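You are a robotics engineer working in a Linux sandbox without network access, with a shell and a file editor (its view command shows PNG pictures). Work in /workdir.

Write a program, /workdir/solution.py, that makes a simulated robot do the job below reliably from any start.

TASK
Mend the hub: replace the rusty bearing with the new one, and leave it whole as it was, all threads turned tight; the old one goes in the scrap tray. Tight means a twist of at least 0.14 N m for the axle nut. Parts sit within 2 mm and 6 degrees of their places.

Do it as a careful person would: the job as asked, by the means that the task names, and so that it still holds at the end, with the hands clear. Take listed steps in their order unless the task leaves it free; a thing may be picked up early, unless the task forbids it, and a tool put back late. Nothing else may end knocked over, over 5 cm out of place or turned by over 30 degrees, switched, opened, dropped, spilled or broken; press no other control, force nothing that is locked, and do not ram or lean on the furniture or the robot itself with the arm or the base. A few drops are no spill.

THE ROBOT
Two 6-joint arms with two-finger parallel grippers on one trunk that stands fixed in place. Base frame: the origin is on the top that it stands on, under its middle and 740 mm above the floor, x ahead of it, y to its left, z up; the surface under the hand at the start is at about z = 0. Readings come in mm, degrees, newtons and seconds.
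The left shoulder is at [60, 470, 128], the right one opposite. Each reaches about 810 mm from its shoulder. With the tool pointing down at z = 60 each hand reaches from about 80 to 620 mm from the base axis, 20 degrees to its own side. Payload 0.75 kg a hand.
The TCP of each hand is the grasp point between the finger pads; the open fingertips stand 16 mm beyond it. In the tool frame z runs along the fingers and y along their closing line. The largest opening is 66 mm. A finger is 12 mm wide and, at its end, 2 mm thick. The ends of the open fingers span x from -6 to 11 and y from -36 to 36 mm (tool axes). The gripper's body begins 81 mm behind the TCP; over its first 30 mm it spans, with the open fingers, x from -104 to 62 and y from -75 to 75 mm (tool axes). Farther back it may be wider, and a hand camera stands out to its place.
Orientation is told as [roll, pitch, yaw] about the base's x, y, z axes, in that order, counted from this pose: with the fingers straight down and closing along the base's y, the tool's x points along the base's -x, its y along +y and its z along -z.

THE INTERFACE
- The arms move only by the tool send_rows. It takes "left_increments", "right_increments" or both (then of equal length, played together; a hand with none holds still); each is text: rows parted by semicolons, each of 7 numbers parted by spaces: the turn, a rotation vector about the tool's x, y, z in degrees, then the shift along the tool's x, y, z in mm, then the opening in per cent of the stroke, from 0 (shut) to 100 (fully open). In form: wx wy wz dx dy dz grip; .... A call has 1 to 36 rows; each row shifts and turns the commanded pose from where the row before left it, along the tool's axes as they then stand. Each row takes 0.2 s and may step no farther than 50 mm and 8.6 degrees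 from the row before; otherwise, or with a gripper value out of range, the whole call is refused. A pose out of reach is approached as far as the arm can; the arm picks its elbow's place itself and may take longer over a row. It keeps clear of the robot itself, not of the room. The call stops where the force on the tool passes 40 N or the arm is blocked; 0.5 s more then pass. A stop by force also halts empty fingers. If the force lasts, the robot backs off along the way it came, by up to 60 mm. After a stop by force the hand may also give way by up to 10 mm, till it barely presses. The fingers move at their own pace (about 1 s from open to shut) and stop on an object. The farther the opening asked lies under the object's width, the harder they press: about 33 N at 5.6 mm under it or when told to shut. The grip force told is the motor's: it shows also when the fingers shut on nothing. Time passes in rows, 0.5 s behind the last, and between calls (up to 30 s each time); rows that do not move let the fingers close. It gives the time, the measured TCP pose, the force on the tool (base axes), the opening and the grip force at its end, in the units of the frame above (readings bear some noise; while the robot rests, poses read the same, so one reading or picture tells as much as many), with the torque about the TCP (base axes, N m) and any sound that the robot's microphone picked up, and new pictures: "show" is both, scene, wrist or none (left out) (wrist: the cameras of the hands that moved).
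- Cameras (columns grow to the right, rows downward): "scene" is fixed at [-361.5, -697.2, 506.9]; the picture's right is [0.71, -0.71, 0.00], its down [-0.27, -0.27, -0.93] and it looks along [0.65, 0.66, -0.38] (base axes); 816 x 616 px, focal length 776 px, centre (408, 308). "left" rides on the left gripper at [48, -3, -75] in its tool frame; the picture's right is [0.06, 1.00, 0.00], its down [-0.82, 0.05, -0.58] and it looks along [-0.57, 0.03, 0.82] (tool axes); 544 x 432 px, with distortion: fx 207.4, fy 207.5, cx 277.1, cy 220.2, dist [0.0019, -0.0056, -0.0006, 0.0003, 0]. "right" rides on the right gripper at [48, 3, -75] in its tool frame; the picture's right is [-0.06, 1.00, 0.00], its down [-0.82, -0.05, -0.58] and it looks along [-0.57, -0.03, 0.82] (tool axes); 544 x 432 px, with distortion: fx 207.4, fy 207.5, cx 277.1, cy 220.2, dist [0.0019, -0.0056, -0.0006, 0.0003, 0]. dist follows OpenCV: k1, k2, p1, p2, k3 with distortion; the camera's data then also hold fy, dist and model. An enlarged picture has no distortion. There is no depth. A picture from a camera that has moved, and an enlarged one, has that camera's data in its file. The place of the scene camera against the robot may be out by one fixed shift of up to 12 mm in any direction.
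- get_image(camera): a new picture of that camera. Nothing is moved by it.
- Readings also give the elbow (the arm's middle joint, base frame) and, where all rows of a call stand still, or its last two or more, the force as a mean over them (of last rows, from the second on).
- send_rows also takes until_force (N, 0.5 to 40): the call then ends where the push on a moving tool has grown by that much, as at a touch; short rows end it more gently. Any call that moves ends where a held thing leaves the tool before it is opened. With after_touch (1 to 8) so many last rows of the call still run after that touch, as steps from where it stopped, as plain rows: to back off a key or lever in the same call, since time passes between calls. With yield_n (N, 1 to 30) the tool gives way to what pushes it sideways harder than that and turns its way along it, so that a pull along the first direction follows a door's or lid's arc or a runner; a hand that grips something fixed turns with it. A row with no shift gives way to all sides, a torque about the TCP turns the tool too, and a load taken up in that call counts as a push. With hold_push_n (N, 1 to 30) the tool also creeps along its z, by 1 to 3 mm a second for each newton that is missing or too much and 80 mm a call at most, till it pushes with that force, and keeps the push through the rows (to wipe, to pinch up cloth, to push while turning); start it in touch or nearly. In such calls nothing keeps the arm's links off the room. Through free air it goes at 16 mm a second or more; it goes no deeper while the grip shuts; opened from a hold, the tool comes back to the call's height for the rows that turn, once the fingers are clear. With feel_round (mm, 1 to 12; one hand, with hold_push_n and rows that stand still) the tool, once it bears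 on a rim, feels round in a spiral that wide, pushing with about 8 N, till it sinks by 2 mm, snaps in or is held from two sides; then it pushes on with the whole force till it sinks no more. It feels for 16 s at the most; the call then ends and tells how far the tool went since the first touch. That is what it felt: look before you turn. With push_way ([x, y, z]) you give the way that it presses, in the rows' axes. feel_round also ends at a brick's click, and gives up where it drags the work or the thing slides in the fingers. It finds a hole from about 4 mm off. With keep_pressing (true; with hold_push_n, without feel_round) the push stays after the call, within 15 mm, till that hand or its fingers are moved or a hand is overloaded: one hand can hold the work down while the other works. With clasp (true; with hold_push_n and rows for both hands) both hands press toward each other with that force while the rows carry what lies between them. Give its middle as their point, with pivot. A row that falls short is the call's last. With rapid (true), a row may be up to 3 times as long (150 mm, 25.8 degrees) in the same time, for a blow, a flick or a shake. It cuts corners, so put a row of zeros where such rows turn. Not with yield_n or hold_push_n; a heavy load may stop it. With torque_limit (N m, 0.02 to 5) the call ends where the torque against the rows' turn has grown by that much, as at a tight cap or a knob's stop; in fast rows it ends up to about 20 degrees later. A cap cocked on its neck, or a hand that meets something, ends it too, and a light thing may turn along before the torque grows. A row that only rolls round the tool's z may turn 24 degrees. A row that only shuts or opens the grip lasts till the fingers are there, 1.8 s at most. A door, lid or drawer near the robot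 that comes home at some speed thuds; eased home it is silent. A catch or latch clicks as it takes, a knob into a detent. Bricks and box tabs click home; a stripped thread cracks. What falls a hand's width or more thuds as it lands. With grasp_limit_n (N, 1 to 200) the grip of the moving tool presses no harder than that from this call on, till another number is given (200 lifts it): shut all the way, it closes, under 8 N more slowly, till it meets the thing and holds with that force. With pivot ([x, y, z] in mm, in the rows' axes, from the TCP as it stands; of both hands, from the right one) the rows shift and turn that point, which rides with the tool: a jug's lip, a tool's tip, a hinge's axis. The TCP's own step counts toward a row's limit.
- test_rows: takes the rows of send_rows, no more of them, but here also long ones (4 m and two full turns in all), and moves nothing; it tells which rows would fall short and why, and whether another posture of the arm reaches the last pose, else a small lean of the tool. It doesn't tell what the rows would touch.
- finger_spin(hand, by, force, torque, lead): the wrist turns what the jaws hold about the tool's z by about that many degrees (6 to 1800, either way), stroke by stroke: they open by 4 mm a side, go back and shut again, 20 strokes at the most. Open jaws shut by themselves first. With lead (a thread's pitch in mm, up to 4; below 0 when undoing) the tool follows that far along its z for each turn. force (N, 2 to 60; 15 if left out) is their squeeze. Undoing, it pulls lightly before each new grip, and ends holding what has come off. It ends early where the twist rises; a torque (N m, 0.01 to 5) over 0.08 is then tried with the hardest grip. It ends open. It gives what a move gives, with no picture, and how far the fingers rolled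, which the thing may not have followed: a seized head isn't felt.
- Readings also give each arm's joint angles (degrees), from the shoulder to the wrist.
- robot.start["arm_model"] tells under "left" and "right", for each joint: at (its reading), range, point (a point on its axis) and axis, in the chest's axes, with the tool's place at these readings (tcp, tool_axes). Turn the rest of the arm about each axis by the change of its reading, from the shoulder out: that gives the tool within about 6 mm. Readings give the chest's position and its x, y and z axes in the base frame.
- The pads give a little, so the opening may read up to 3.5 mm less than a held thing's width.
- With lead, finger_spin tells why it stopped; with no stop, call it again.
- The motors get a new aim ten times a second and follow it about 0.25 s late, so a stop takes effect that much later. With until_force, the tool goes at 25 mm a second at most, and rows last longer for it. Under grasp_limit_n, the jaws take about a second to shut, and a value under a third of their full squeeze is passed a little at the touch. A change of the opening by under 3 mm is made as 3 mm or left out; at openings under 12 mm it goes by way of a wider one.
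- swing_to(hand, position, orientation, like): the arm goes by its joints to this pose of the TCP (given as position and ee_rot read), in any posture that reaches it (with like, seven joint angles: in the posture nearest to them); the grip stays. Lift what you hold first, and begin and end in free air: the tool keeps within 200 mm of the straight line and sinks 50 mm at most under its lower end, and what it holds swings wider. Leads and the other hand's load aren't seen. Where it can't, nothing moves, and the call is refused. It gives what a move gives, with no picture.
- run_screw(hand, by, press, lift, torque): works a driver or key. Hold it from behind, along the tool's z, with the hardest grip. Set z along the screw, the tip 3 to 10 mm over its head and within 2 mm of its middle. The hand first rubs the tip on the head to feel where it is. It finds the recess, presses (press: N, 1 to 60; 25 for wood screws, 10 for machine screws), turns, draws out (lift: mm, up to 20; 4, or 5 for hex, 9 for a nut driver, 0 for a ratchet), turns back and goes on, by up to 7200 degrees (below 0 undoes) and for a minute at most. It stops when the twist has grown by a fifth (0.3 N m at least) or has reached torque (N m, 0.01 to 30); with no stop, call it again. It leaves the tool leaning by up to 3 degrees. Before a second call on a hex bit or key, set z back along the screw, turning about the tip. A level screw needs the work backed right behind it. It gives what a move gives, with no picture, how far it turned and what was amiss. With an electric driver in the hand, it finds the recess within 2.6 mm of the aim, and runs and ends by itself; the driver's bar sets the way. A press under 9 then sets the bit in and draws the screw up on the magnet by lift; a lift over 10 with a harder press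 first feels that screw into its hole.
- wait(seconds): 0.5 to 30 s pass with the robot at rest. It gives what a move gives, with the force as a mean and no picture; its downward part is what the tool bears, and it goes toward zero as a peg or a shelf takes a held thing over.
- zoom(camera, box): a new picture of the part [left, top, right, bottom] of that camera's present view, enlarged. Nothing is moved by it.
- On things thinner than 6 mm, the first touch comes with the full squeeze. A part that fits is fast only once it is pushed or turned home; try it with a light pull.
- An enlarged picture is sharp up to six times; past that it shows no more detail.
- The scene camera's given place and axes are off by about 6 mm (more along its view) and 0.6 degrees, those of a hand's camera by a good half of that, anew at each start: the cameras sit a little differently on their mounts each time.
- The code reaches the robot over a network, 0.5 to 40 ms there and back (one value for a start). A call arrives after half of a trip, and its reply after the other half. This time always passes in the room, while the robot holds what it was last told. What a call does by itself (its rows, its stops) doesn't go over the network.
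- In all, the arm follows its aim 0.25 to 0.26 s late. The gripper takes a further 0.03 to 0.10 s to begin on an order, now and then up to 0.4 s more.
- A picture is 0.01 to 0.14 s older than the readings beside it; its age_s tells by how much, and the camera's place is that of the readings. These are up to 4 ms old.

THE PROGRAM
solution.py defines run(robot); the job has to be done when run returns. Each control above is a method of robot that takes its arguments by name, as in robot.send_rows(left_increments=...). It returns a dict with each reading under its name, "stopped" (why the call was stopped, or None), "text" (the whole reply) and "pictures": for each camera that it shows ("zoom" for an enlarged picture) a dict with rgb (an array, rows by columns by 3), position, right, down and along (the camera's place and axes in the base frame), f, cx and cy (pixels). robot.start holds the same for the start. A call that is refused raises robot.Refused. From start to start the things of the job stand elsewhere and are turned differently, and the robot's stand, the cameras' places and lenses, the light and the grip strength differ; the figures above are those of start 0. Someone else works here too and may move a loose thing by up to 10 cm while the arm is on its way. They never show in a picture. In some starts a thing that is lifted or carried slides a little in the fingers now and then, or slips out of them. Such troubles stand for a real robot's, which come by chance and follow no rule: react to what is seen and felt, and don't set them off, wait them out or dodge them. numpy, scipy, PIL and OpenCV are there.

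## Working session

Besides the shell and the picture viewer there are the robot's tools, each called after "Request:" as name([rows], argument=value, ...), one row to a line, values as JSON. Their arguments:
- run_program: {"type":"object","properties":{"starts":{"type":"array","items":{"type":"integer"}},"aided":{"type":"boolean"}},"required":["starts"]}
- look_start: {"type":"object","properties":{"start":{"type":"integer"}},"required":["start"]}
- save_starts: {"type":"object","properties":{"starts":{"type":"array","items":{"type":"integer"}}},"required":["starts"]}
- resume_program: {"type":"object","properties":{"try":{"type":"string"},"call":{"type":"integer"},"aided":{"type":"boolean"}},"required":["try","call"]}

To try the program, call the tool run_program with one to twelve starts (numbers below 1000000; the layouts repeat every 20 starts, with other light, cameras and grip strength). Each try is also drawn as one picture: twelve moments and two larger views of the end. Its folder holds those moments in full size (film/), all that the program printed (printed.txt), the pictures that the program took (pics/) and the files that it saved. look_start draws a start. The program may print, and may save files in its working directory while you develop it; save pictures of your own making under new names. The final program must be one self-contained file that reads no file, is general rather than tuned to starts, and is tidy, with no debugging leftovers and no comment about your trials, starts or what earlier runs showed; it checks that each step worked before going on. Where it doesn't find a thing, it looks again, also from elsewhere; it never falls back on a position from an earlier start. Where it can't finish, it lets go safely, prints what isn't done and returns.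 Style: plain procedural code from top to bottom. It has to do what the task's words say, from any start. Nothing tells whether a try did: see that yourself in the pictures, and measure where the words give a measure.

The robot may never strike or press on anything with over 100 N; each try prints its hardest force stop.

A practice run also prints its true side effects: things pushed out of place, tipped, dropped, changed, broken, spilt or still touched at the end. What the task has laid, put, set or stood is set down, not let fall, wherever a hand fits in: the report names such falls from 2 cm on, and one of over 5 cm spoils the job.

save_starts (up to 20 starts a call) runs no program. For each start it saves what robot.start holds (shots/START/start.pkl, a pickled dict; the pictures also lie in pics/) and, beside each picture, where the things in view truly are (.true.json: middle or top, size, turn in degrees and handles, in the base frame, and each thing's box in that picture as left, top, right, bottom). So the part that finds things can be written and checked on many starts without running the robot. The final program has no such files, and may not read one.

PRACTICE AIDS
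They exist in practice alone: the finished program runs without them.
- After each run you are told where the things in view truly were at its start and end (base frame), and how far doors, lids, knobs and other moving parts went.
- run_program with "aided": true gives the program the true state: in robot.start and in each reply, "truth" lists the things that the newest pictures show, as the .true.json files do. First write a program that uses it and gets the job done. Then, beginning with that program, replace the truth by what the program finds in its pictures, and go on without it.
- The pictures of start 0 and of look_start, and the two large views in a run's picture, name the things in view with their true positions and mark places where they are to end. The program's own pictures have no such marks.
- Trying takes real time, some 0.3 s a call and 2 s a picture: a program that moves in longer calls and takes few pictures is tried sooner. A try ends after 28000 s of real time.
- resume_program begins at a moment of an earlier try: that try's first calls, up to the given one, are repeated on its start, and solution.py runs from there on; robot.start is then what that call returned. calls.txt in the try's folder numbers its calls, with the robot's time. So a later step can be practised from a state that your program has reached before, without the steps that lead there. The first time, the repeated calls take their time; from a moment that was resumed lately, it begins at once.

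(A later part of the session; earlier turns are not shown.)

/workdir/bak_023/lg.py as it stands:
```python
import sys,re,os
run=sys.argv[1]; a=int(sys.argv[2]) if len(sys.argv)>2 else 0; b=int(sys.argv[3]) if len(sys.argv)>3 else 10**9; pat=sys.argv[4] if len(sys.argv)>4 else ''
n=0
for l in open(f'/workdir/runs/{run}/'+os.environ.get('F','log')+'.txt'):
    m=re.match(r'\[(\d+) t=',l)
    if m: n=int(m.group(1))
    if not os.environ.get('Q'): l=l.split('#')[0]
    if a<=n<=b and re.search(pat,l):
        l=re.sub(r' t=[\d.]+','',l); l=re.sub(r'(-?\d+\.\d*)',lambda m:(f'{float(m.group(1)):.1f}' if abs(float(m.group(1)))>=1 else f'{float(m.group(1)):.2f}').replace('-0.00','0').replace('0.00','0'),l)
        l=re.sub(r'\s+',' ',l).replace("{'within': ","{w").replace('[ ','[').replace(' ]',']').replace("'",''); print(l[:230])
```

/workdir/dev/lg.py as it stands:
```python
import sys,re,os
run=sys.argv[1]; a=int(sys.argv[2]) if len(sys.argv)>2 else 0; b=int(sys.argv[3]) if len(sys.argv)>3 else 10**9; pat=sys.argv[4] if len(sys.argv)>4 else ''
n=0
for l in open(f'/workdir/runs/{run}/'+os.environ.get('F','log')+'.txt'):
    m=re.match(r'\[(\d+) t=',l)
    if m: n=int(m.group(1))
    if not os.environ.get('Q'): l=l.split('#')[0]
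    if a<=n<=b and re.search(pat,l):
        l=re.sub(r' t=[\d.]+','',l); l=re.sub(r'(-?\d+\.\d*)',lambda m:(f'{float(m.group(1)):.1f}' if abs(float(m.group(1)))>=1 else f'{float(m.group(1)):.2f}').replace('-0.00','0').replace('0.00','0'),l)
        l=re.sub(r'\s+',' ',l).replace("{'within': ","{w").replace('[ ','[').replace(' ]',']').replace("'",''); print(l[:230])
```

```bash
cd /workdir/dev; grep -h -B1 -A1 "STOPPED.*limit at" ../runs/025_start2{16,29}/log.txt | cut -c1-220; for k in 223 214 222 215; do echo $k; grep -B2 "\] seated" ../runs/025_start$k/log.txt | grep locate | sed -E 's/\(3, 3, 1.5.*->/->/' | cut -c1-200 | head -9; done; python lg.py 025_start223 0 420 'locate.*(98.0|94.0|79.0|47.0|42.0|81.0) |measure_mount' | sed -E 's/\(3, 3, 0.4.*->/->/'
```

```text
[809 t=958.5] measure (hub, 3)  -> True
[810 t=958.5] STOPPED stopped in row 1 (right hand): the force on the tool passed its limit at 40 N (the readings are from after the stop); the commanded pose is now the measured one
[810 t=959.3] roll (0.70) {'pace': 5} -> stopped in row 1 (right hand): the force on the tool passed its limit at 40 N (the reading | tool [ 190.18 -100.2   104.9    -0.75   -0.73 -108.56] gap 54.0 F [-0.4, -1.2, -1.3]
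--
[676 t=725.7] move ([ 171.04  -93.63  129.42    0.12   -0.76 -106.43]) {'within': 0.5} -> 10 | tool [ 171.78  -94.07  128.4    -0.     -0.31 -106.41] gap 25.7 F [-0.3, -3.7, -3.8]
[678 t=726.4] STOPPED stopped in row 1 (right hand): the force on the tool passed its limit at 40 N (the readings are from after the stop); the commanded pose is now the measured one
[678 t=727.3] creep ([ 171.04  -93.63  110.92    0.12   -0.76 -106.43]) {'give': 3.5, 'twist': 0} -> False | tool [ 170.6   -94.26  125.72    0.28   -0.38 -106.62] gap 25.7 F [0.3, 2.8, 2.2]
223
[467 t=509.7] locate (new bearing, {}, ([ 168.26 -198.04   42.      0.     -0.    -21.48]), 3, -> ([ 167.8  -199.02   44.63    0.03   -1.99  -21.64], 0.86, 4.60)
[475 t=515.3] locate (new bearing, {}, ([ 167.81 -199.36   44.09    0.33   -1.21   -0.06]), 3, -> ([ 168.27 -198.7    42.18   -0.07   -1.95   -1.95], 0.90, 4.84)
[534 t=565.8] locate (hub, {}, ([ 168.26 -198.04   47.      0.      0.      0.3 ]), 3, -> ([ 167.42 -199.69   48.36   -0.41   -0.19   -0.06], 0.69, 4.81)
[578 t=618.0] locate (outer bearing, {}, ([ 168.26 -198.04   79.      0.     -0.     -5.65]), 3, -> ([ 168.56 -198.98   81.12   -1.03    0.82   -5.65], 0.86, 3.73)
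[586 t=623.9] locate (outer bearing, {}, ([ 167.67 -198.55   79.91    1.22   -1.44    0.44]), 3, -> ([ 168.4  -197.49   79.56   -0.57   -4.16    0.34], 0.73, 2.60)
[620 t=663.4] locate (washer, {}, ([ 168.41 -198.     94.      0.      0.    173.63]), 3, -> ([ 167.97 -197.61   96.34   -0.24   -2.08  173.63], 0.94, 3.63)
[628 t=668.6] locate (washer, {}, ([ 167.89 -197.72   94.5     0.76   -1.91    0.36]), 3, -> ([ 167.36 -197.84   94.25    0.4    -1.82    0.35], 0.93, 3.66)
[725 t=859.2] locate (axle nut, {}, ([ 167.77 -197.83   98.      0.      0.      5.28]), 3, -> ([ 168.96 -198.58  100.84   -0.23   -0.03    7.47], 0.99, 5.11)
[900 t=1165.5] locate (axle nut, {}, ([ 168.14 -198.38   98.      0.      0.      4.17]), 3, -> ([ 168.38 -198.37  100.4     0.04   -0.17    5.73], 0.98, 5.01)
214
[635 t=687.4] locate (new bearing, {}, ([ 182.98  -99.57   42.      0.     -0.   -152.19]), 3, -> ([ 182.85  -99.83   44.95    0.45   -1.98 -152.84], 0.85, 4.48)
[643 t=693.2] locate (new bearing, {}, ([ 183.13 -100.17   45.02    1.24   -1.34    0.02]), 3, -> ([183.44 -98.77  42.24   0.29  -2.17  -0.54], 0.87, 4.27)
[703 t=745.5] locate (hub, {}, ([182.98 -99.57  47.     0.    -0.    -0.33]), 3, -> ([184.86 -99.57  45.39  -0.13   0.06  -0.52], 0.73, 5.48)
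[753 t=807.9] locate (outer bearing, {}, ([182.98 -99.57  79.     0.    -0.   -32.39]), 3, -> ([182.32 -97.94  79.66  -0.96  -3.85 -32.38], 0.76, 2.77)
[827 t=881.8] locate (washer, {}, ([182.65 -98.75  94.     0.     0.   116.49]), 3, -> ([183.71 -99.69  96.22  -0.68  -1.28 116.5 ], 0.84, 2.91)
[836 t=887.8] locate (washer, {}, ([ 183.33 -100.24   98.39    1.66    3.55   -0.34]), 3, -> ([ 183.28 -100.07   95.59    0.2     2.56   -0.24], 0.81, 2.79)
[877 t=928.2] locate (washer, {}, ([183.32 -99.6   94.     0.    -0.    -2.63]), 3, -> ([ 182.87 -100.05   95.65    0.76   -0.82   -2.64], 0.83, 3.02)
[978 t=1132.4] locate (axle nut, {}, ([183.1  -99.83  98.     0.     0.     8.82]), 3, -> ([183.24 -99.92  99.76   0.36  -0.09  10.25], 1.00, 5.22)
[1031 t=1195.3] locate (dust cap, {}, ([183.17 -99.87  81.     0.     0.    10.12]), 3, -> ([182.38 -99.71  82.79  -0.04   0.05   8.47], 0.92, 7.09)
222
[493 t=538.6] locate (new bearing, {}, ([176.55 -97.66  42.     0.    -0.   -62.04]), 3, -> ([176.62 -97.77  41.91  -0.08  -2.03 -61.98], 0.88, 4.78)
[550 t=586.7] locate (hub, {}, ([176.55 -97.66  47.     0.    -0.    -0.57]), 3, -> ([175.9  -97.48  47.     0.13   0.59  -0.57], 0.85, 7.93)
[597 t=646.2] locate (outer bearing, {}, ([ 176.55  -97.66   79.      0.     -0.   -121.6 ]), 3, -> ([ 175.62  -98.16   78.44    1.6     1.59 -121.58], 0.93, 4.25)
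[634 t=690.1] locate (washer, {}, ([176.08 -97.91  94.     0.    -0.   -31.72]), 3, -> ([175.57 -98.05  94.08  -0.45  -0.79 -31.73], 0.85, 3.24)
[756 t=1038.2] locate (axle nut, {}, ([175.83 -97.98  98.     0.    -0.    -7.03]), 3, -> ([176.36 -97.97  98.71   0.24  -0.05  -3.07], 1.00, 5.22)
[813 t=1104.8] locate (dust cap, {}, ([ 176.09  -97.97   81.      0.     -0.   -169.06]), 3, -> ([ 176.04  -97.88   80.96    0.07    0.46 -168.3 ], 0.90, 6.67)
215
[494 t=530.8] locate (new bearing, {}, ([ 182.83 -150.75   42.      0.      0.     24.65]), 3, -> ([ 183.04 -151.38   42.22   -0.08   -2.02   24.74], 0.93, 5.21)
[551 t=579.6] locate (hub, {}, ([ 182.83 -150.75   47.      0.     -0.     -1.14]), 3, -> ([ 183.87 -151.21   46.05   -0.41   -0.31   -1.19], 0.74, 5.84)
[592 t=629.0] locate (outer bearing, {}, ([ 182.83 -150.75   79.      0.     -0.     -5.54]), 3, -> ([ 182.25 -151.01   78.51    1.2     0.96   -5.57], 0.85, 3.62)
[634 t=676.3] locate (washer, {}, ([ 182.54 -150.88   94.      0.      0.    130.02]), 3, -> ([ 183.07 -150.61   94.18   -0.64   -0.74  130.02], 0.93, 3.62)
[740 t=870.5] locate (axle nut, {}, ([ 182.81 -150.74   98.      0.      0.      5.84]), 3, -> ([ 182.81 -150.94   98.84   -0.01   -0.18    7.11], 0.99, 5.11)
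[792 t=929.8] locate (dust cap, {}, ([ 182.81 -150.84   81.      0.     -0.    -23.8 ]), 3, -> ([ 182.83 -151.83   81.48   -0.29    0.31  -23.12], 0.92, 7.15)
[2] measure_mount () -> 1.0 
```

```bash
cd /workdir/dev; python lg.py 025_start219 476 545 | grep -v 'view'| cut -c1-190 | head -40;  Q=1 F=steps python lg.py 025_start219 484 496 | cut -c1-220
```

```text
[487] move ([71.6 -311.6 18.0 0 0 -100.5]) {w1} -> 11 | tool [70.9 -312.6 20.4 0.10 0.31 -100.6] gap 65.8 F [-1.4, -0.20, 2.5] 
[492] creep ([71.6 -311.6 10.5 0 0 -100.5]) {stride: 1.5, give: 2} -> False | tool [70.0 -313.0 20.2 0.11 0.31 -100.6] gap 65.8 F [1.2, -1.0, 2.7] 
[494] set_grip (0) -> None | tool [69.0 -310.4 29.1 0.18 -0.19 -100.6] gap 39.0 F [2.1, 0.80, -0.10] 
[494] grab (new bearing) RAISED the fingers did not get hold of it /new b 66 -314 8 t0 y-146 
[494] PRINT new bearing: the fingers did not get hold of it /new b 66 -314 8 t0 y-146 
[496] set_grip (50.7) -> None | tool [68.8 -308.7 35.8 0.21 -0.19 -100.5] gap 50.8 F [-0.20, 3.0, -0.30] 
[498] move ([68.8 -308.7 155.0 0.21 -0.19 -100.5]) {w8} -> 1 | tool [67.8 -305.4 158.9 0.22 -0.76 -100.6] gap 50.8 F [0.10, 6.5, 3.2] 
[499] set_grip (66) -> None | tool [67.8 -305.6 158.6 0.22 -0.76 -100.6] gap 65.8 F [0.20, -0.90, 0.40] 
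[499] get_clear (new bearing) -> [71.4 -312.5 -0.54] 
[501] move ([72.2 -300.4 190.0 0 0 -94.1], 6) -> 1 | tool [71.1 -302.9 190.0 0.30 -0.21 -94.2] gap 65.8 F [-2.0, 6.0, 3.2] 
[502] strangers . -> ([65.8 -312.0 0]) 
[503] move ([66.2 -300.1 155.0 0 0 -92.1], 6) -> 0 | tool [65.2 -303.0 153.2 -0.11 0.41 -91.6] gap 65.8 F [2.1, 0.40, 3.3] 
[504] locate (new bearing, {}, [14], 25, (4, 4, 2, 6, 6, 6), (.)) -> ([67.2 -311.1 -0.82 1.4 -1.2 1.0], 0.65, 2.7) 
[504] locate (dust cap, {}, ([65.8 -312.0 0 0 0 0]), 25, (4, 4, 2, 6, 6, 6), (.)) -> ([66.8 -302.5 0.10 -0.93 -1.3 0.44], 0.10, -5.4) 
[504] locate (axle nut, {}, ([65.8 -312.0 0 0 0 0]), 25, (4, 4, 2, 6, 6, 6), (.)) -> ([75.1 -310.7 0.75 -5.7 -1.7 2.3], 0.28, -1.6) 
[504] locate (washer, {}, ([65.8 -312.0 0 0 0 0]), 25, (4, 4, 2, 6, 6, 6), ()) -> ([73.0 -311.9 -0.32 -1.9 -0.48 0.01], 0.20, -2.5) 
[504] locate (outer bearing, {}, ([65.8 -312.0 0 0 0 0]), 25, (4, 4, 2, 6, 6, 6), (.)) -> ([65.9 -309.2 1.9 1.5 -11.4 4.2], 0.24, -2.5) 
[504] locate (hub, {}, ([65.8 -312.0 0 0 0 0]), 25, (4, 4, 2, 6, 6, 6), (.)) -> ([63.6 -313.8 -2.4 14.7 -3.6 -34.8], 0.04, -7.7) 
[504] redness . -> 0.06 
[505] roll (70) -> None | tool [64.5 -303.4 151.3 0.04 0.69 -160.8] gap 65.8 F [-0.80, 4.1, 2.7] 
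[506] locate (new bearing, {}, ([67.2 -311.1 -0.82 1.4 -1.2 1.0]), 6, (3, 3, 1.0, 2.0, 2.0, 3), (.)) -> ([68.3 -311.5 -1.2 0.19 -0.11 1.6], 0.72, 3.7) 
[506] measure (new bearing, 6) {rise: 1.0} -> True 
[506] identify (new bearing, [65.8 -312.0 0]) -> True 
[506] find (new bearing, [71.4 -312.5 -0.54]) -> None 
[506] choose_grip (new bearing) -> (91.6, 66) 
[509] move ([68.3 -310.5 53.9 0 0 -88.4], 2.0) -> 2 | tool [68.4 -312.7 54.1 -0.11 -0.18 -88.2] gap 65.8 F [1.6, 3.2, 1.2] 
[510] locate (new bearing, {}, ([68.3 -311.5 -1.2 0.19 -0.11 1.6]), 8, (3, 3, 0.40, 0.80, 0.80, 3), (.)) -> ([68.3 -310.4 -1.0 0.83 -1.1 1.9], 0.62, 2.2) 
[510] measure (new bearing, 8) -> True 
[512] move ([68.3 -309.4 42.1 0 0 -88.1]) {w1.5} -> 1 | tool [67.6 -309.5 43.2 0.22 -0.07 -87.9] gap 65.8 F [-2.7, -5.8, -0.50] 
[517] creep ([68.3 -309.4 19.0 0 0 -88.1]) {stride: 6, give: 5, free: 3} -> True | tool [68.2 -310.7 21.8 0.12 0.04 -88.3] gap 65.8 F [0.30, 1.0, 3.5] 
[518] locate (new bearing, {}, ([68.3 -310.4 -1.0 0.83 -1.1 1.9]), 3, (3, 3, 0.40, 0.80, 0.80, 3), (.)) -> ([68.5 -309.8 -0.74 0.71 -1.5 2.0], 0.59, 1.8) 
[518] measure (new bearing, 3) -> True 
[530] move ([68.5 -308.8 17.8 0 0 -88.0]) {w1} -> 11 | tool [68.3 -310.9 20.2 -0.18 0.13 -88.3] gap 65.8 F [1.5, -1.1, 2.9] 
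[535] creep ([68.5 -308.8 10.3 0 0 -88.0]) {stride: 1.5, give: 2} -> False | tool [68.2 -311.1 20.1 -0.18 0.13 -88.3] gap 65.8 F [0.90, -1.0, 1.5] 
[537] set_grip (0) -> None | tool [67.7 -311.3 27.3 -0.34 0.13 -88.3] gap 41.1 F [0.70, -1.5, 0.30] 
[537] grab (new bearing) RAISED the fingers did not get hold of it /new b 65 -312 8 t0 y-145 
[537] PRINT new bearing: the fingers did not get hold of it /new b 65 -312 8 t0 y-145 
[538] STOPPED stopped in row 1 (right hand): the held thing left the tool; the commanded pose is now the measured one 
[539] move ([67.2 -310.1 155.0 -0.59 -0.09 -87.9]) RAISED the arm did not get through (it fell short) /new b 65 -312 8 t0 y-143 
[539] get_clear (new bearing) RAISED the arm did not get through (it fell short) /new b 65 -312 8 t0 y-143 
[484] 1 [70.9 -312.4 20.6 0.10 0.31 -100.6] gap 65.8 F [-1.1, -0.30, 2.9] Tz -0.11 /new b 68 -315 8 t0 y-148 # [-0.32 2.8 2.1 -0.36 -4.2 -0.17] [-0.11 0.56 0.29 -0.11 -1.2 -0.09] [-1.0 1.0 1.0 -1.0 -1.0 -1.0] 
[485] 1 [70.9 -312.6 20.5 0.10 0.31 -100.6] gap 65.8 F [-1.5, -0.50, 2.2] Tz -0.11 /new b 68 -315 8 t0 y-148 # [-0.36 3.0 2.2 -0.41 -4.6 -0.20] [-0.11 0.56 0.26 -0.11 -1.1 -0.09] [-1.0 1.0 1.0 -1.0 -1.0 -1.0] 
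[486] 1 [70.9 -312.6 20.5 0.10 0.31 -100.6] gap 65.8 F [-1.5, -0.40, 2.3] Tz -0.12 /new b 68 -315 8 t0 y-148 # [-0.39 3.2 2.3 -0.45 -5.0 -0.23] [-0.11 0.58 0.24 -0.11 -1.1 -0.08] [-1.0 1.0 1.0 -1.0 -1.0 -1.0] 
[487] 1 [70.9 -312.6 20.4 0.10 0.31 -100.6] gap 65.8 F [-1.4, -0.20, 2.5] Tz -0.09 /new b 68 -315 8 t0 y-148 # [-0.43 3.4 2.3 -0.49 -5.4 -0.26] [-0.11 0.56 0.23 -0.11 -1.1 -0.09] [-1.0 1.0 1.0 -1.0 -1.0 -1.0] 
[488] 1 [70.2 -312.8 20.4 0.11 0.31 -100.6] gap 65.8 F [1.3, 2.5, 0.80] Tz 0.17 /new b 68 -315 8 t0 y-148 # [-0.15 3.4 2.3 -0.17 -5.2 -0.14] [-0.27 0.36 0.11 -0.02 -0.52 -0.26] [0 1.0 1.0 0 -1.0 0] 
[489] 1 [70.1 -312.9 20.3 0.11 0.31 -100.6] gap 65.8 F [2.2, -0.60, 2.1] Tz 0.11 /new b 68 -315 8 t0 y-148 # [-0.20 3.7 2.4 -0.19 -5.7 -0.19] [-0.32 0.68 0.22 -0.04 -1.0 -0.31] [0 1.0 1.0 0 -1.0 0] 
[490] 1 [70.1 -312.9 20.3 0.11 0.31 -100.6] gap 65.8 F [1.9, -1.4, 2.5] Tz 0.12 /new b 68 -315 8 t0 y-148 # [-0.22 4.0 2.5 -0.20 -6.2 -0.20] [-0.33 1.0 0.36 -0.06 -1.5 -0.32] [0 1.0 1.0 0 -1.0 0] 
[491] 1 [70.1 -313.0 20.3 0.11 0.31 -100.6] gap 65.8 F [2.1, -1.3, 1.9] Tz 0.06 /new b 68 -315 8 t0 y-148 # [-0.23 4.4 2.7 -0.22 -6.7 -0.21] [-0.34 1.4 0.48 -0.07 -2.0 -0.33] [0 1.0 1.0 0 -1.0 0] 
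[492] 1 [70.0 -313.0 20.2 0.11 0.31 -100.6] gap 65.8 F [1.2, -1.0, 2.7] Tz 0.07 /new b 68 -315 8 t0 y-148 # [-0.28 4.7 2.8 -0.23 -7.2 -0.26] [-0.40 1.7 0.60 -0.09 -2.5 -0.38] [0 1.0 1.0 0 -1.0 0] 
[493] 1 [69.3 -311.8 27.8 0.13 0.22 -100.5] gap 65.8 F [1.3, 0.10, -6.3] Tz 0.14 /new b 68 -315 8 t0 y-148 # [-0.11 3.7 2.3 -0.18 -6.7 0.05] [-0.23 1.5 0.91 -0.04 -2.3 -0.07] [0 0 0 0 0 0] 
[494] 1 [69.0 -310.4 29.1 0.18 -0.19 -100.6] gap 39.0 F [2.1, 0.80, -0.10] Tz 0.07 /new b 66 -314 8 t0 y-146 # [-0.17 4.0 2.5 -0.27 -6.8 -0.05] [-0.28 1.8 1.1 -0.13 -2.3 -0.16] [0 0 0 0 0 0] 
[495] 1 [68.7 -308.7 35.7 0.21 -0.19 -100.5] gap 38.7 F [1.2, -0.10, -7.5] Tz 0.11 /new b 66 -313 14 t1 y-146 # [0 3.2 2.4 -0.18 -6.4 0.05] [-0.11 0.94 0.99 -0.03 -1.9 -0.06] [0 0 0 0 0 0] 
[496] 1 [68.8 -308.7 35.8 0.21 -0.19 -100.5] gap 50.8 F [-0.20, 3.0, -0.30] Tz 0 /new b 66 -313 8 t0 y-146 # [0.04 3.2 2.4 -0.18 -6.4 0.09] [-0.07 0.96 1.0 -0.03 -2.0 -0.03] [0 0 0 0 0 0] 
```

```bash
cd /workdir/dev && wc -l *.py && cat geo.py shapes.py arm.py
```

```text
   230 arm.py
    25 c1.py
    23 c2.py
    32 c3.py
    42 c4.py
     9 c5.py
    69 c6.py
    56 dbg.py
    28 drive.py
    11 edit.py
    77 ex0.py
   250 geo.py
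    84 harness.py
   479 job.py
    18 kin0.py
    10 lg.py
    18 lib0.py
     9 m1.py
    18 maps.py
     9 mont.py
   228 parts.py
   278 parts_old.py
    42 shapes.py
   134 survey.py
    17 t1.py
     8 t2.py
    11 t3.py
    19 t4.py
    12 t5.py
     8 t6.py
     8 v1.py
    23 v2.py
    24 v3.py
     9 v4.py
    31 v5.py
    11 v6.py
    24 v7.py
    28 v8.py
     8 v9.py
    87 vis0.py
  2507 total
from types import SimpleNamespace

import cv2
import numpy as np
from scipy.optimize import least_squares
from scipy.spatial.transform import Rotation

UP = np.array([0.0, 0.0, 1.0])


# ---------------------------------------------------------------- poses (4 x 4, mm, degrees)

def frame(position=(0, 0, 0), turn=(0, 0, 0)):
    """A pose from a position and a rotation vector or matrix."""
    pose = np.eye(4)
    turn = np.asarray(turn, float)
    pose[:3, :3] = turn if turn.ndim == 2 else Rotation.from_rotvec(turn, degrees=True).as_matrix()
    pose[:3, 3] = position
    return pose


def inverse(pose):
    return frame(-pose[:3, 3] @ pose[:3, :3], pose[:3, :3].T)


def carry(pose, points):
    return np.asarray(points, float) @ pose[:3, :3].T + pose[:3, 3]


def nudged(pose, step):
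    """The pose shifted by step[:3] and turned about its own origin by step[3:], in base axes."""
    return frame(pose[:3, 3] + step[:3], frame(turn=step[3:])[:3, :3] @ pose[:3, :3])


def step_between(a, b):
    turn = Rotation.from_matrix(b[:3, :3] @ a[:3, :3].T).as_rotvec(degrees=True)
    return np.r_[b[:3, 3] - a[:3, 3], turn]


def raised(pose, height):
    return frame(pose[:3, 3] + height * UP, pose[:3, :3])


def tilt_of(pose):
    return np.degrees(np.arccos(np.clip(pose[2, 2], -1, 1)))


def azimuth(vector):
    return np.degrees(np.arctan2(vector[1], vector[0]))


def apart(a, b):
    """The level distance between two places."""
    return np.hypot(a[..., 0] - b[..., 0], a[..., 1] - b[..., 1])


def unit(vectors):
    return vectors / np.maximum(np.linalg.norm(vectors, axis=-1, keepdims=True), 1e-9)


def wrap(angle, period=360.0):
    return (angle + period / 2) % period - period / 2


# ---------------------------------------------------------------- shapes of the parts

def solid(profile, sides=48, at=(0, 0), stretch=(1, 1), phase=0.0):
    """Faces and edges of a turned or prismatic shape.

    The profile runs outward over the top, down the wall and back underneath, as
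    (radius, height, kind); kind 2 is a crease that shows, 1 shows only as an outline, 0 never.
    """
    radius, height, kind = np.array(profile, float).T
    angle = np.radians(phase) + np.arange(sides + 1) * 2 * np.pi / sides
    mesh = np.dstack([at[0] + stretch[0] * np.outer(radius, np.cos(angle)),
                      at[1] + stretch[1] * np.outer(radius, np.sin(angle)),
                      np.outer(height, np.ones(sides + 1))])
    faces = np.stack([mesh[:-1, :-1], mesh[1:, :-1], mesh[1:, 1:], mesh[:-1, 1:]], axis=2)
    normal = unit(np.cross(faces[:, :, 2] - faces[:, :, 0], faces[:, :, 3] - faces[:, :, 1]))
    edges = []
    for i in range(len(radius) - 1):
        for j in range(sides):
            if kind[i] and i:
                edges.append((mesh[i, j], mesh[i, j + 1], normal[i - 1, j], normal[i, j], kind[i]))
            if kind[i] and abs(height[i] - height[i + 1]) > 3:
                edges.append((mesh[i, j], mesh[i + 1, j], normal[i, j - 1], normal[i, j], 1 + (sides == 6)))
    samples = []
    for a, b, one, other, sort in edges:
        length = np.linalg.norm(b - a)
        count = max(1, round(length / 2))
        samples += [np.r_[a + (b - a) * (k + 0.5) / count, (b - a) / length, one, other, sort] for k in range(count)]
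    return {"faces": faces.reshape(-1, 4, 3), "edges": np.array(samples).reshape(-1, 13)}


def joined(*shapes):
    return {key: np.concatenate([shape[key] for shape in shapes]) for key in ("faces", "edges")}


def moved(shape, pose):
    edges = shape["edges"]
    turned = [edges[:, k:k + 3] @ pose[:3, :3].T for k in (3, 6, 9)]
    return {"faces": carry(pose, shape["faces"]),
            "edges": np.column_stack([carry(pose, edges[:, :3]), *turned, edges[:, 12]])}


def hidden(eye, points, faces):
    """Which points lie behind one of the faces."""
    faces, rays = faces - eye, points - eye
    normal = unit(np.cross(faces[:, 2] - faces[:, 0], faces[:, 3] - faces[:, 1]))
    offset = (normal * faces[:, 0]).sum(1)
    faces, normal, offset = faces[offset < 0], normal[offset < 0], offset[offset < 0]
    behind = rays @ normal.T * (1 - 1.0 / np.linalg.norm(rays, axis=1))[:, None] < offset
    for k in range(4):
        behind &= rays @ np.cross(faces[:, k], faces[:, (k + 1) % 4]).T <= 0
    return behind.any(1)


# ---------------------------------------------------------------- pictures

def camera_pose(picture):
    axes = np.column_stack([picture["right"], picture["down"], picture["along"]])
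    return frame(picture["position"], Rotation.from_matrix(axes).as_matrix())


def make_view(picture, pose, blinds=np.zeros((0, 4, 3))):
    """A picture with its camera's pose and the faces (the fingers) that stand in its way."""
    tone = cv2.GaussianBlur(100 * np.log(picture["rgb"].astype(np.float32) + 30), (0, 0), 0.7)
    return dict(picture, pose=pose, tone=tone, blinds=blinds)


def project(view, points):
    local = carry(inverse(view["pose"]), points)
    depth = np.maximum(local[..., 2], 1e-3)
    x, y = np.clip(local[..., 0] / depth, -2, 2), np.clip(local[..., 1] / depth, -2, 2)
    if "dist" in view:
        k1, k2, p1, p2, k3 = view["dist"]
        r2 = x * x + y * y
        gain = 1 + r2 * (k1 + r2 * (k2 + r2 * k3))
        x, y = (x * gain + 2 * p1 * x * y + p2 * (r2 + 2 * x * x),
                y * gain + p1 * (r2 + 2 * y * y) + 2 * p2 * x * y)
    return np.stack([view["f"] * x + view["cx"], view.get("fy", view["f"]) * y + view["cy"]], axis=-1) - 0.5


def ground(view, pixel, height):
    """Where the line of sight through a pixel meets a level plane."""
    ray = view["pose"][:3, :3] @ [(pixel[0] + 0.5 - view["cx"]) / view["f"], (pixel[1] + 0.5 - view["cy"]) / view["f"], 1]
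    eye = view["pose"][:3, 3]
    return eye + ray * (height - eye[2]) / min(ray[2], -1e-3)


def inside(view, pixels, margin=3):
    size = np.array(view["rgb"].shape[1::-1])
    return ((pixels > margin) & (pixels < size - 1 - margin)).all(-1)


def sample(image, pixels):
    pixels = pixels.astype(np.float32)
    return cv2.remap(image, pixels[..., 0], pixels[..., 1], cv2.INTER_LINEAR, borderMode=cv2.BORDER_REPLICATE)


def visible_edges(view, shape, pose, others=()):
    """Points and directions (in the shape's own frame) of the edges that the view should show."""
    placed = moved(shape, pose)
    edges, eye = placed["edges"], view["pose"][:3, 3]
    sight = unit(eye - edges[:, :3])
    one, other = (sight * edges[:, 6:9]).sum(1), (sight * edges[:, 9:12]).sum(1)
    shown = (one * other < 0) | ((edges[:, 12] == 2) & (one > 0) & (other > 0))
    shown = np.flatnonzero(shown & inside(view, project(view, edges[:, :3])))
    faces = np.concatenate([placed["faces"], view["blinds"]] + [carry(p, s["faces"]) for s, p in others])
    return shape["edges"][shown[~hidden(eye, edges[shown, :3], faces)], :6]


def edge_normals(view, pose, edges):
    pixels = project(view, carry(pose, edges[:, :3]))
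    along = unit(project(view, carry(pose, edges[:, :3] + 0.1 * edges[:, 3:])) - pixels)
    return pixels, along[:, ::-1] * [-1, 1]


def nearest_edges(view, pixels, normals, reach):
    """Distance along each normal to the picture's edge there, and that edge's strength."""
    steps = np.arange(-np.ceil(reach) - 1, np.ceil(reach) + 1.1, 0.5)
    line = pixels[:, None] + steps[:, None] * normals[:, None]
    aside = (normals[:, ::-1] * [-1, 1])[:, None]
    tone = sum(sample(view["tone"], line + k * aside) for k in (-1.2, 0, 1.2)) / 3
    slope = np.linalg.norm(tone[:, 2:] - tone[:, :-2], axis=2)
    peaks = slope[:, 1:-1] * ((slope[:, 1:-1] >= slope[:, 2:]) & (slope[:, 1:-1] > slope[:, :-2]))
    best = np.argmax(np.sqrt(peaks) * np.exp(-0.5 * (steps[2:-2] / reach) ** 2), axis=1)
    a, b, c = (slope[np.arange(len(best)), best + k] for k in range(3))
    return steps[2:-2][best] + np.clip(0.25 * (a - c) / np.minimum(a - 2 * b + c, -1e-6), -0.5, 0.5), b * peaks.any(1)


def best_shifts(view, shape, pose, span, others=(), count=1, plane=(0, 1)):
    """The pose shifted along two axes, by up to span mm, so that its edges match best: (score, pose) pairs."""
    edges = visible_edges(view, shape, pose, others)
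    if len(edges) < 12:
        return [(0.0, pose)]
    edges = edges[::1 + len(edges) // 160]
    pitch = span / 20
    steps = np.arange(-20, 21) * pitch
    shifts = np.dstack(np.meshgrid(steps, steps)).reshape(-1, 2) @ np.eye(3)[list(plane)]
    pixels = project(view, carry(pose, edges[:, :3]) + shifts[:, None])
    normals = edge_normals(view, pose, edges)[1]
    blur = max(0.6, 0.5 * pitch * view["f"] / np.linalg.norm(pose[:3, 3] - view["pose"][:3, 3]))
    tone = cv2.GaussianBlur(view["tone"], (0, 0), blur)
    slope = np.linalg.norm(sample(tone, pixels + blur * normals) - sample(tone, pixels - blur * normals), axis=2)
    score = (slope / (slope + 15)).mean(1).reshape(41, 41)
    score = (score * (score == cv2.dilate(score, np.ones((5, 5))))).ravel()
    return [(score[k], frame(shifts[k]) @ pose) for k in np.argsort(-score)[:count]]


def fit(view, shape, pose, slack, others=(), reach=2.5):
    """Draw a shape onto the picture's edges, from up to reach mm off.

    slack holds how far it may plausibly shift and turn from the given pose. Returns the pose,
    the share of its edge points that the picture confirms, and how many points the view shows.
    """
    scale = view["f"] / np.linalg.norm(pose[:3, 3] - view["pose"][:3, 3])
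    step, last = np.zeros(6), max(1.2, 0.45 * scale)
    for width in np.geomspace(max(last, reach * scale), last, 4).tolist() + [last]:
        edges = visible_edges(view, shape, nudged(pose, step), others)
        if len(edges) < 12:
            return pose, 0.0, 12
        pixels, normals = edge_normals(view, nudged(pose, step), edges)
        offset, strength = nearest_edges(view, pixels, normals, width)
        aim = (pixels * normals).sum(1) + offset
        weight = np.clip((strength - 2) / 10, 0, 1)
        for _ in range(4):
            tries = [project(view, carry(nudged(pose, step + d), edges[:, :3])) for d in np.eye(7, 6, -1) * 0.02]
            miss, *rest = [aim - (t * normals).sum(1) for t in tries]
            gains = (miss - np.array(rest)).T / 0.02
            trust = weight / (1 + (3 * miss / width) ** 2) / (0.8 * last) ** 2
            prior = 1 / np.square(slack)
            step = step + np.linalg.solve(gains.T * trust @ gains + np.diag(prior), gains.T @ (trust * miss) - prior * step)
    good = (np.abs(miss) < 0.55 * last) & (weight > 0.3)
    return nudged(pose, step), good.mean(), len(good)


def best_turn(view, shape, pose, span, others=()):
    """The pose turned about its own axis, by up to span degrees, so that its edges match the picture best."""
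    edges = visible_edges(view, shape, pose, others)
    edges = edges[np.abs(edges[:, 0] * edges[:, 3] + edges[:, 1] * edges[:, 4]) + np.abs(edges[:, 5]) > 0.9]
    if len(edges) < 6:
        return pose
    tone = cv2.GaussianBlur(view["tone"], (0, 0), 0.7)
    poses, scores = [pose @ frame(turn=(0, 0, angle)) for angle in np.linspace(-span, span, 31)], []
    for turned in poses:
        pixels, normals = edge_normals(view, turned, edges)
        slope = np.linalg.norm(sample(tone, (pixels + normals)[None]) - sample(tone, (pixels - normals)[None]), axis=2)
        scores.append((slope / (slope + 15)).mean())
    return poses[int(np.argmax(scores))]
from geo import *

ROOT2 = np.sqrt(2)
PLATE = solid([(0, 10, 0), (0.99 * ROOT2, 10, 0), (ROOT2, 9.5, 1), (ROOT2, 1.3, 1), (0, 1.3, 0)],
              4, stretch=(50, 70), phase=45)
BLOCK = solid([(0, 36, 0), (20 * ROOT2, 36, 0), (20 * ROOT2, 10, 0)], 4, phase=45)
SPINDLE = solid([(0, 109, 0), (6.9, 109, 2), (8, 107.5, 1), (8, 95, 0), (9.5, 93.5, 1), (9.5, 73, 1),
                 (12.5, 60, 0), (12.5, 42, 0), (18, 42, 1), (18, 36, 0)], 32)
STUD_PLACES = [(x, y) for x in (-36.1, 36.1) for y in (-36.1, 36.1)]
STUDS = [solid([(0, 39.8, 0), (4, 39.8, 2), (5, 38.1, 1), (5, 16.7, 0)], 12, at=place) for place in STUD_PLACES]
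HUB = joined(solid([(14.35, 0, 0), (14.35, 33.8, 2), (17.75, 33.8, 2), (22, 40, 0), (24.5, 40, 0), (25.2, 39, 0),
                    (25.2, 34, 0), (28.5, 34, 0), (28.5, 18.7, 0), (31, 16.7, 0), (65, 16.7, 1), (66, 15.7, 1),
                    (66, 7.8, 1), (65, 6.8, 1), (28, 6.8, 0), (28, 0, 0), (14.35, 0, 0)]), *STUDS)
CAP = solid([(0, 38, 0), (24.1, 38, 2), (27, 32.8, 1), (27, 4.7, 0), (28.2, 4.2, 1), (28.2, 0, 1), (0, 0, 0)])
NUT = joined(solid([(0, 13, 0), (15, 13, 1), (15.88, 12, 1), (15.88, 0.6, 1), (15, 0, 1), (0, 0, 0)], 6),
             solid([(8.1, 12.2, 0), (8.45, 13, 2), (9, 13, 0)], 24))
WASHER = solid([(8.5, 0.9, 0), (8.5, 3.1, 1), (9.3, 4, 1), (18.6, 4, 1), (19.35, 3.1, 1), (19.35, 0.9, 1),
                (18.6, 0, 1), (9.3, 0, 1), (8.5, 0.9, 1), (8.5, 3.1, 0)])
SMALL = solid([(9.9, 0, 0), (9.9, 15, 2), (18.2, 15, 1), (19, 14.2, 1), (19, 12.5, 1), (16, 2, 0), (14.5, 0, 0),
               (9.9, 0, 1), (9.9, 15, 0)])
BEARING = solid([(13, 0.5, 0), (13.2, 15, 2), (18.65, 15, 2), (20.05, 13.1, 1), (22.35, 2, 1), (22.35, 1, 1),
                 (21.6, 0, 1), (13.4, 0, 1), (13, 0.5, 1), (13.2, 15, 0)])
STAND = joined(SPINDLE, BLOCK, PLATE)
CAPPED = joined(moved(HUB, frame((0, 0, 47))), moved(CAP, frame((0, 0, 81))))
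UNIT = joined(CAPPED, PLATE, BLOCK)
FINGER = np.array([(8.6, 0.1, 16), (23.5, 34.2, -62), (-32.3, 8.1, -70), (-1.8, 0, 16)])  # outline, from the pad's face


def finger_faces(gap):
    """What the fingers hide from the hand's camera, with a margin."""
    corners = FINGER + [(0.8, -0.6, 0.8), (1.5, 0, 0), (0, -2.5, 0), (-0.8, -0.6, 0.8)] + np.array([0, gap / 2, 0])
    return np.array([(corners * [1, side, 1])[::order] for side in (-1, 1) for order in (-1, 1)])


def finger_edges(gap):
    edges = []
    for side in (-1, 1):
        corners = (FINGER + [0, gap / 2, 0]) * [1, side, 1]
        for a, b, first, last, count in ((0, 3, 0.2, 0.8, 10), (0, 1, 0.03, 0.4, 14), (3, 2, 0.03, 0.4, 14)):
            way = corners[b] - corners[a]
            edges += [np.r_[corners[a] + share * way, unit(way), UP, -UP, 1] for share in np.linspace(first, last, count)]
    return np.array(edges)
from geo import *
from shapes import *

# ---------------------------------------------------------------- the right arm

DOWN = np.diag([-1.0, 1.0, -1.0])
JOINTS = [0, 1, 3, 4, 5, 6]
FRICTION = np.array([0.30, 0.50, 0.50, 0.17, 0.16, 0.20])  # degrees by which each joint trails its command
rig = SimpleNamespace()


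def read_pose(reply, hand):
    turn = Rotation.from_euler("xyz", reply[hand + "_ee_rot"], degrees=True).as_matrix()
    return frame(reply[hand + "_position"], turn @ DOWN)


def upright(position, yaw):
    """The tool pointing straight down."""
    return frame(position, frame(turn=(0, 0, yaw))[:3, :3] @ DOWN)


def leaning(tool, angle):
    """The tool swung about the line between its fingertips; above 0 the camera's side goes down."""
    return tool @ frame((0, 0, 14), (0, -angle, 0)) @ frame((0, 0, -14))


def heading(position):
    """The yaw at which the wrist is not rolled when the tool stands at this position."""
    return azimuth(position[:2] - rig.shoulder[:2])


def yaw_of(tool):
    return heading(tool[:3, 3]) + wrap(azimuth(tool[:3, 1]) - 90 - heading(tool[:3, 3]))


def chain(joints):
    """The tool's pose at these joint angles, and how it changes with each of them."""
    pose, axes, points = frame(rig.chest), [], []
    for axis, point, angle in zip(rig.axes, rig.points, joints - rig.rest):
        axes.append(pose[:3, :3] @ axis)
        points.append(carry(pose, point))
        turn = cv2.Rodrigues(axis * np.radians(angle))[0]
        pose = pose @ frame(point - turn @ point, turn)
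    pose = pose @ rig.rest_tool
    return pose, np.hstack([np.radians(np.cross(axes, pose[:3, 3] - points)), axes]).T


def joints_for(goal, joints):
    for _ in range(30):
        pose, gains = chain(joints)
        change = np.linalg.lstsq(gains, step_between(pose, goal), rcond=1e-4)[0]
        joints = joints + change / max(1, np.abs(change).max() / 20)
        if np.abs(change).max() < 0.05:
            break
    return joints


def note(reply):
    """Take in a reading; rig.tool is where the tool truly is."""
    rig.reply, rig.gap = reply, reply["right_finger_gap"]
    rig.joints = joints_for(read_pose(reply, "right"), np.array(reply["right_joint angles"])[JOINTS])
    rig.tool = chain(rig.joints + rig.zero)[0]


def connect(robot):
    model, picture = robot.start["arm_model"]["right"], robot.start["pictures"]["right"]
    rig.robot, rig.chest = robot, np.array(robot.start["chest position"])
    rig.axes, rig.points = unit(np.array(model["axis"])[JOINTS]), np.array(model["point"])[JOINTS]
    rig.rest, rig.limits = np.array(model["at"])[JOINTS], np.array(model["range"])[JOINTS].T
    rig.rest_tool = frame(model["tcp"], Rotation.from_matrix(np.transpose(model["tool_axes"])).as_matrix())
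    rig.shoulder = rig.chest + rig.points[1]
    rig.command = read_pose(robot.start, "right")
    rig.lens, rig.mount = picture, inverse(rig.command) @ camera_pose(picture)
    rig.zero, rig.grip, rig.load, rig.heard = np.zeros(6), 100, 0.0, ""
    rig.lead = np.outer([-1, 1], FRICTION)
    note(robot.start)


def rows_through(poses, grip):
    rows = []
    for a, b in zip(poses, poses[1:]):
        step = step_between(np.eye(4), inverse(a) @ b)
        rows.append(" ".join(f"{value:.3f}" for value in (*step[3:], *step[:3], grip)))
    return "; ".join(rows)


def line(start, goal, pace, turn_pace=6.0):
    """Poses in even steps along the straight way to the goal."""
    step = step_between(start, goal)
    count = int(np.ceil(max(np.linalg.norm(step[:3]) / pace, np.linalg.norm(step[3:]) / turn_pace, 0.1)))
    return [nudged(start, step * (k + 1) / count) for k in range(count)]


def play(commands, **options):
    """Send commanded poses; returns why the arm stopped, if it did, and raises if a held part is lost."""
    for k in range(0, len(commands), 36):
        batch = [rig.command] + commands[k:k + 36]
        note(rig.robot.send_rows(right_increments=rows_through(batch, rig.grip), **options))
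        stopped = rig.reply["stopped"]
        rig.command = read_pose(rig.reply, "right") if stopped else batch[-1]
        rig.heard += rig.reply["text"].partition("heard:")[2].partition("\n")[0]
        if rig.load and (abs(rig.gap - rig.load) > 6 or "left the tool" in (stopped or "")):
            rig.load = 0.0
            raise RuntimeError("it slipped out of the fingers")
        if stopped:
            return stopped
    return None


def follow(poses, twist=0.0, onward=False, ease=False):
    """Lead the tool through true poses, each joint commanded ahead by what sag and friction take.

    The way begins where the tool is or, if onward, where it was last meant to be. With a twist
    the wrist then rocks by so many degrees, which keeps a close fit from binding. With ease the
    lead for friction is then taken back, so that the joints do not creep on.
    """
    commands = [rig.command]
    rig.aim = rig.aim if onward else rig.joints
    for pose in poses:
        aim = joints_for(pose, rig.aim + rig.zero) - rig.zero
        rig.way, rig.aim = np.sign(aim - rig.aim) * (np.abs(aim - rig.aim) > (0.02 if onward else 0.07)), aim
        ahead = rig.lead.mean(0) + rig.way * (rig.lead[1] - rig.lead[0]) / 2
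        commands += line(commands[-1], chain(aim + ahead)[0], 48, 8.4)
    commands += [commands[-1] @ frame(turn=(0, 0, twist * side)) for side in (1, 0, -1, 0) if twist]
    commands += [commands[-1]] * 2 + [chain(rig.aim + rig.lead.mean(0))[0]] if ease else []
    return play(commands[1:])


def learn_lead(gain, other_way):
    """Correct the lead of the joints that moved by a share of how far they stayed behind."""
    change = gain * np.clip(rig.aim - rig.joints, -1.5, 1.5) * (rig.way != 0)
    rig.lead += change * np.where([rig.way < 0, rig.way > 0], 1, other_way)
    half = np.clip((rig.lead[1] - rig.lead[0]) / 2, 0.4 * FRICTION, 1.6 * FRICTION)
    rig.lead = rig.lead.mean(0) + np.outer([-1, 1], half)


def off_by(goal):
    """How far the fingertips are from where the goal has them: a degree counts as a millimetre."""
    tip = frame((0, 0, 16))
    return np.abs(step_between(rig.tool @ tip, goal @ tip)).max()


def in_reach(goal):
    """Whether the arm can take this pose with its joints away from their limits and the wrist bent."""
    joints = joints_for(goal, np.array([heading(goal[:3, 3]), 0, 60, 0, 80, heading(goal[:3, 3]) - yaw_of(goal)]))
    free = (joints > rig.limits[0] + 8) & (joints < rig.limits[1] - 8)
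    return np.abs(step_between(chain(joints)[0], goal)).max() < 1 and free.all() and joints[4] > 20


def unwind(goal):
    """Roll the wrist to the goal's yaw beforehand where the short way round could pass its limit."""
    angle = yaw_of(rig.tool) - heading(rig.tool[:3, 3]) - yaw_of(goal) + heading(goal[:3, 3])
    if abs(angle) > 100:
        roll(angle)


def move(goal, within=2.0, pace=25.0):
    """Go straight to a pose through free air and creep up on it."""
    unwind(goal)
    far = off_by(goal) > 15
    for attempt in range(12):
        stopped = follow(line(rig.tool, goal, pace), ease=within < 1)
        if stopped or off_by(goal) > 25:
            raise RuntimeError(f"the arm did not get through ({stopped or 'it fell short'})")
        learn_lead(*((0.9, 1.0) if attempt == 0 and far else (0.6, 0.2)))
        if off_by(goal) < within * (1 + attempt / 8):
            break
    return attempt


def creep(goal, give=3.0, stride=2.5, free=0.0, twist=0.0):
    """Go to a pose in short steps; ends early, with False, once something holds the tool back by give mm.

    While it is held back by less than free mm the way counts as free and the joints' lead is corrected.
    """
    way, rig.aim = unit(goal[:3, 3] - rig.tool[:3, 3]), rig.joints
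    for pose in line(rig.tool, goal, stride, 2.0):
        stopped = follow([pose], twist, onward=True)
        lag, push = (pose[:3, 3] - rig.tool[:3, 3]) @ way, -way @ rig.reply["right_contact_force"]
        if stopped or lag > give + 4 * (push < 7.5):
            return False
        if lag < free:
            learn_lead(0.4, 0.5)
    return True


def relax():
    """Take the push off the tool where it stands."""
    follow([rig.tool])


def set_grip(opening):
    """Open the fingers to so many mm, or shut them (0) with the full squeeze."""
    rig.grip, rig.load = float(np.clip(opening / 0.66, 0, 100)), 0.0
    play([rig.command])


def roll(degrees, advance=0.0, pace=20.0, **options):
    """Turn the wrist alone (above 0 tightens) while the tool goes ahead by advance mm."""
    count = int(np.ceil(max(abs(degrees) / pace, 0.1)))
    step, commands = frame((0, 0, advance / count), (0, 0, degrees / count)), [rig.command]
    for _ in range(count):
        commands.append(commands[-1] @ step)
    return play(commands[1:], **options)


def look(at=None, size=0.0):
    """A picture from the hand, enlarged round a place so that it spans size mm."""
    camera = rig.tool @ rig.mount
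    if at is None:
        picture = rig.robot.get_image(camera="right")["pictures"]["right"]
    else:
        limit = np.array(rig.lens["rgb"].shape[1::-1])
        half = np.clip(0.5 * size * rig.lens["f"] / np.linalg.norm(at - camera[:3, 3]), 45, 215) * limit / limit[1]
        middle = np.clip(project(dict(rig.lens, pose=camera), at), half, limit - half)
        box = [int(value) for value in (*(middle - half), *(middle + half))]
        picture = rig.robot.zoom(camera="right", box=box)["pictures"]["zoom"]
    return make_view(picture, camera, carry(rig.tool, finger_faces(rig.gap)))


def measure_mount():
    """Find the camera's true place on the gripper from the outline of the open fingers."""
    view = dict(look(carry(rig.tool, (0, 0, 10)), 95), blinds=np.zeros((0, 4, 3)))
    shape, found = {"faces": view["blinds"], "edges": finger_edges(66)}, []
    for _, pose in best_shifts(view, shape, rig.tool, 8, count=3):
        found.append(fit(view, shape, pose, [4, 4, 4, 0.3, 0.3, 0.3], reach=4))
    pose, share, _ = max(found, key=lambda entry: entry[1])
    if share > 0.7:
        rig.mount = inverse(pose) @ view["pose"]
    return share
```

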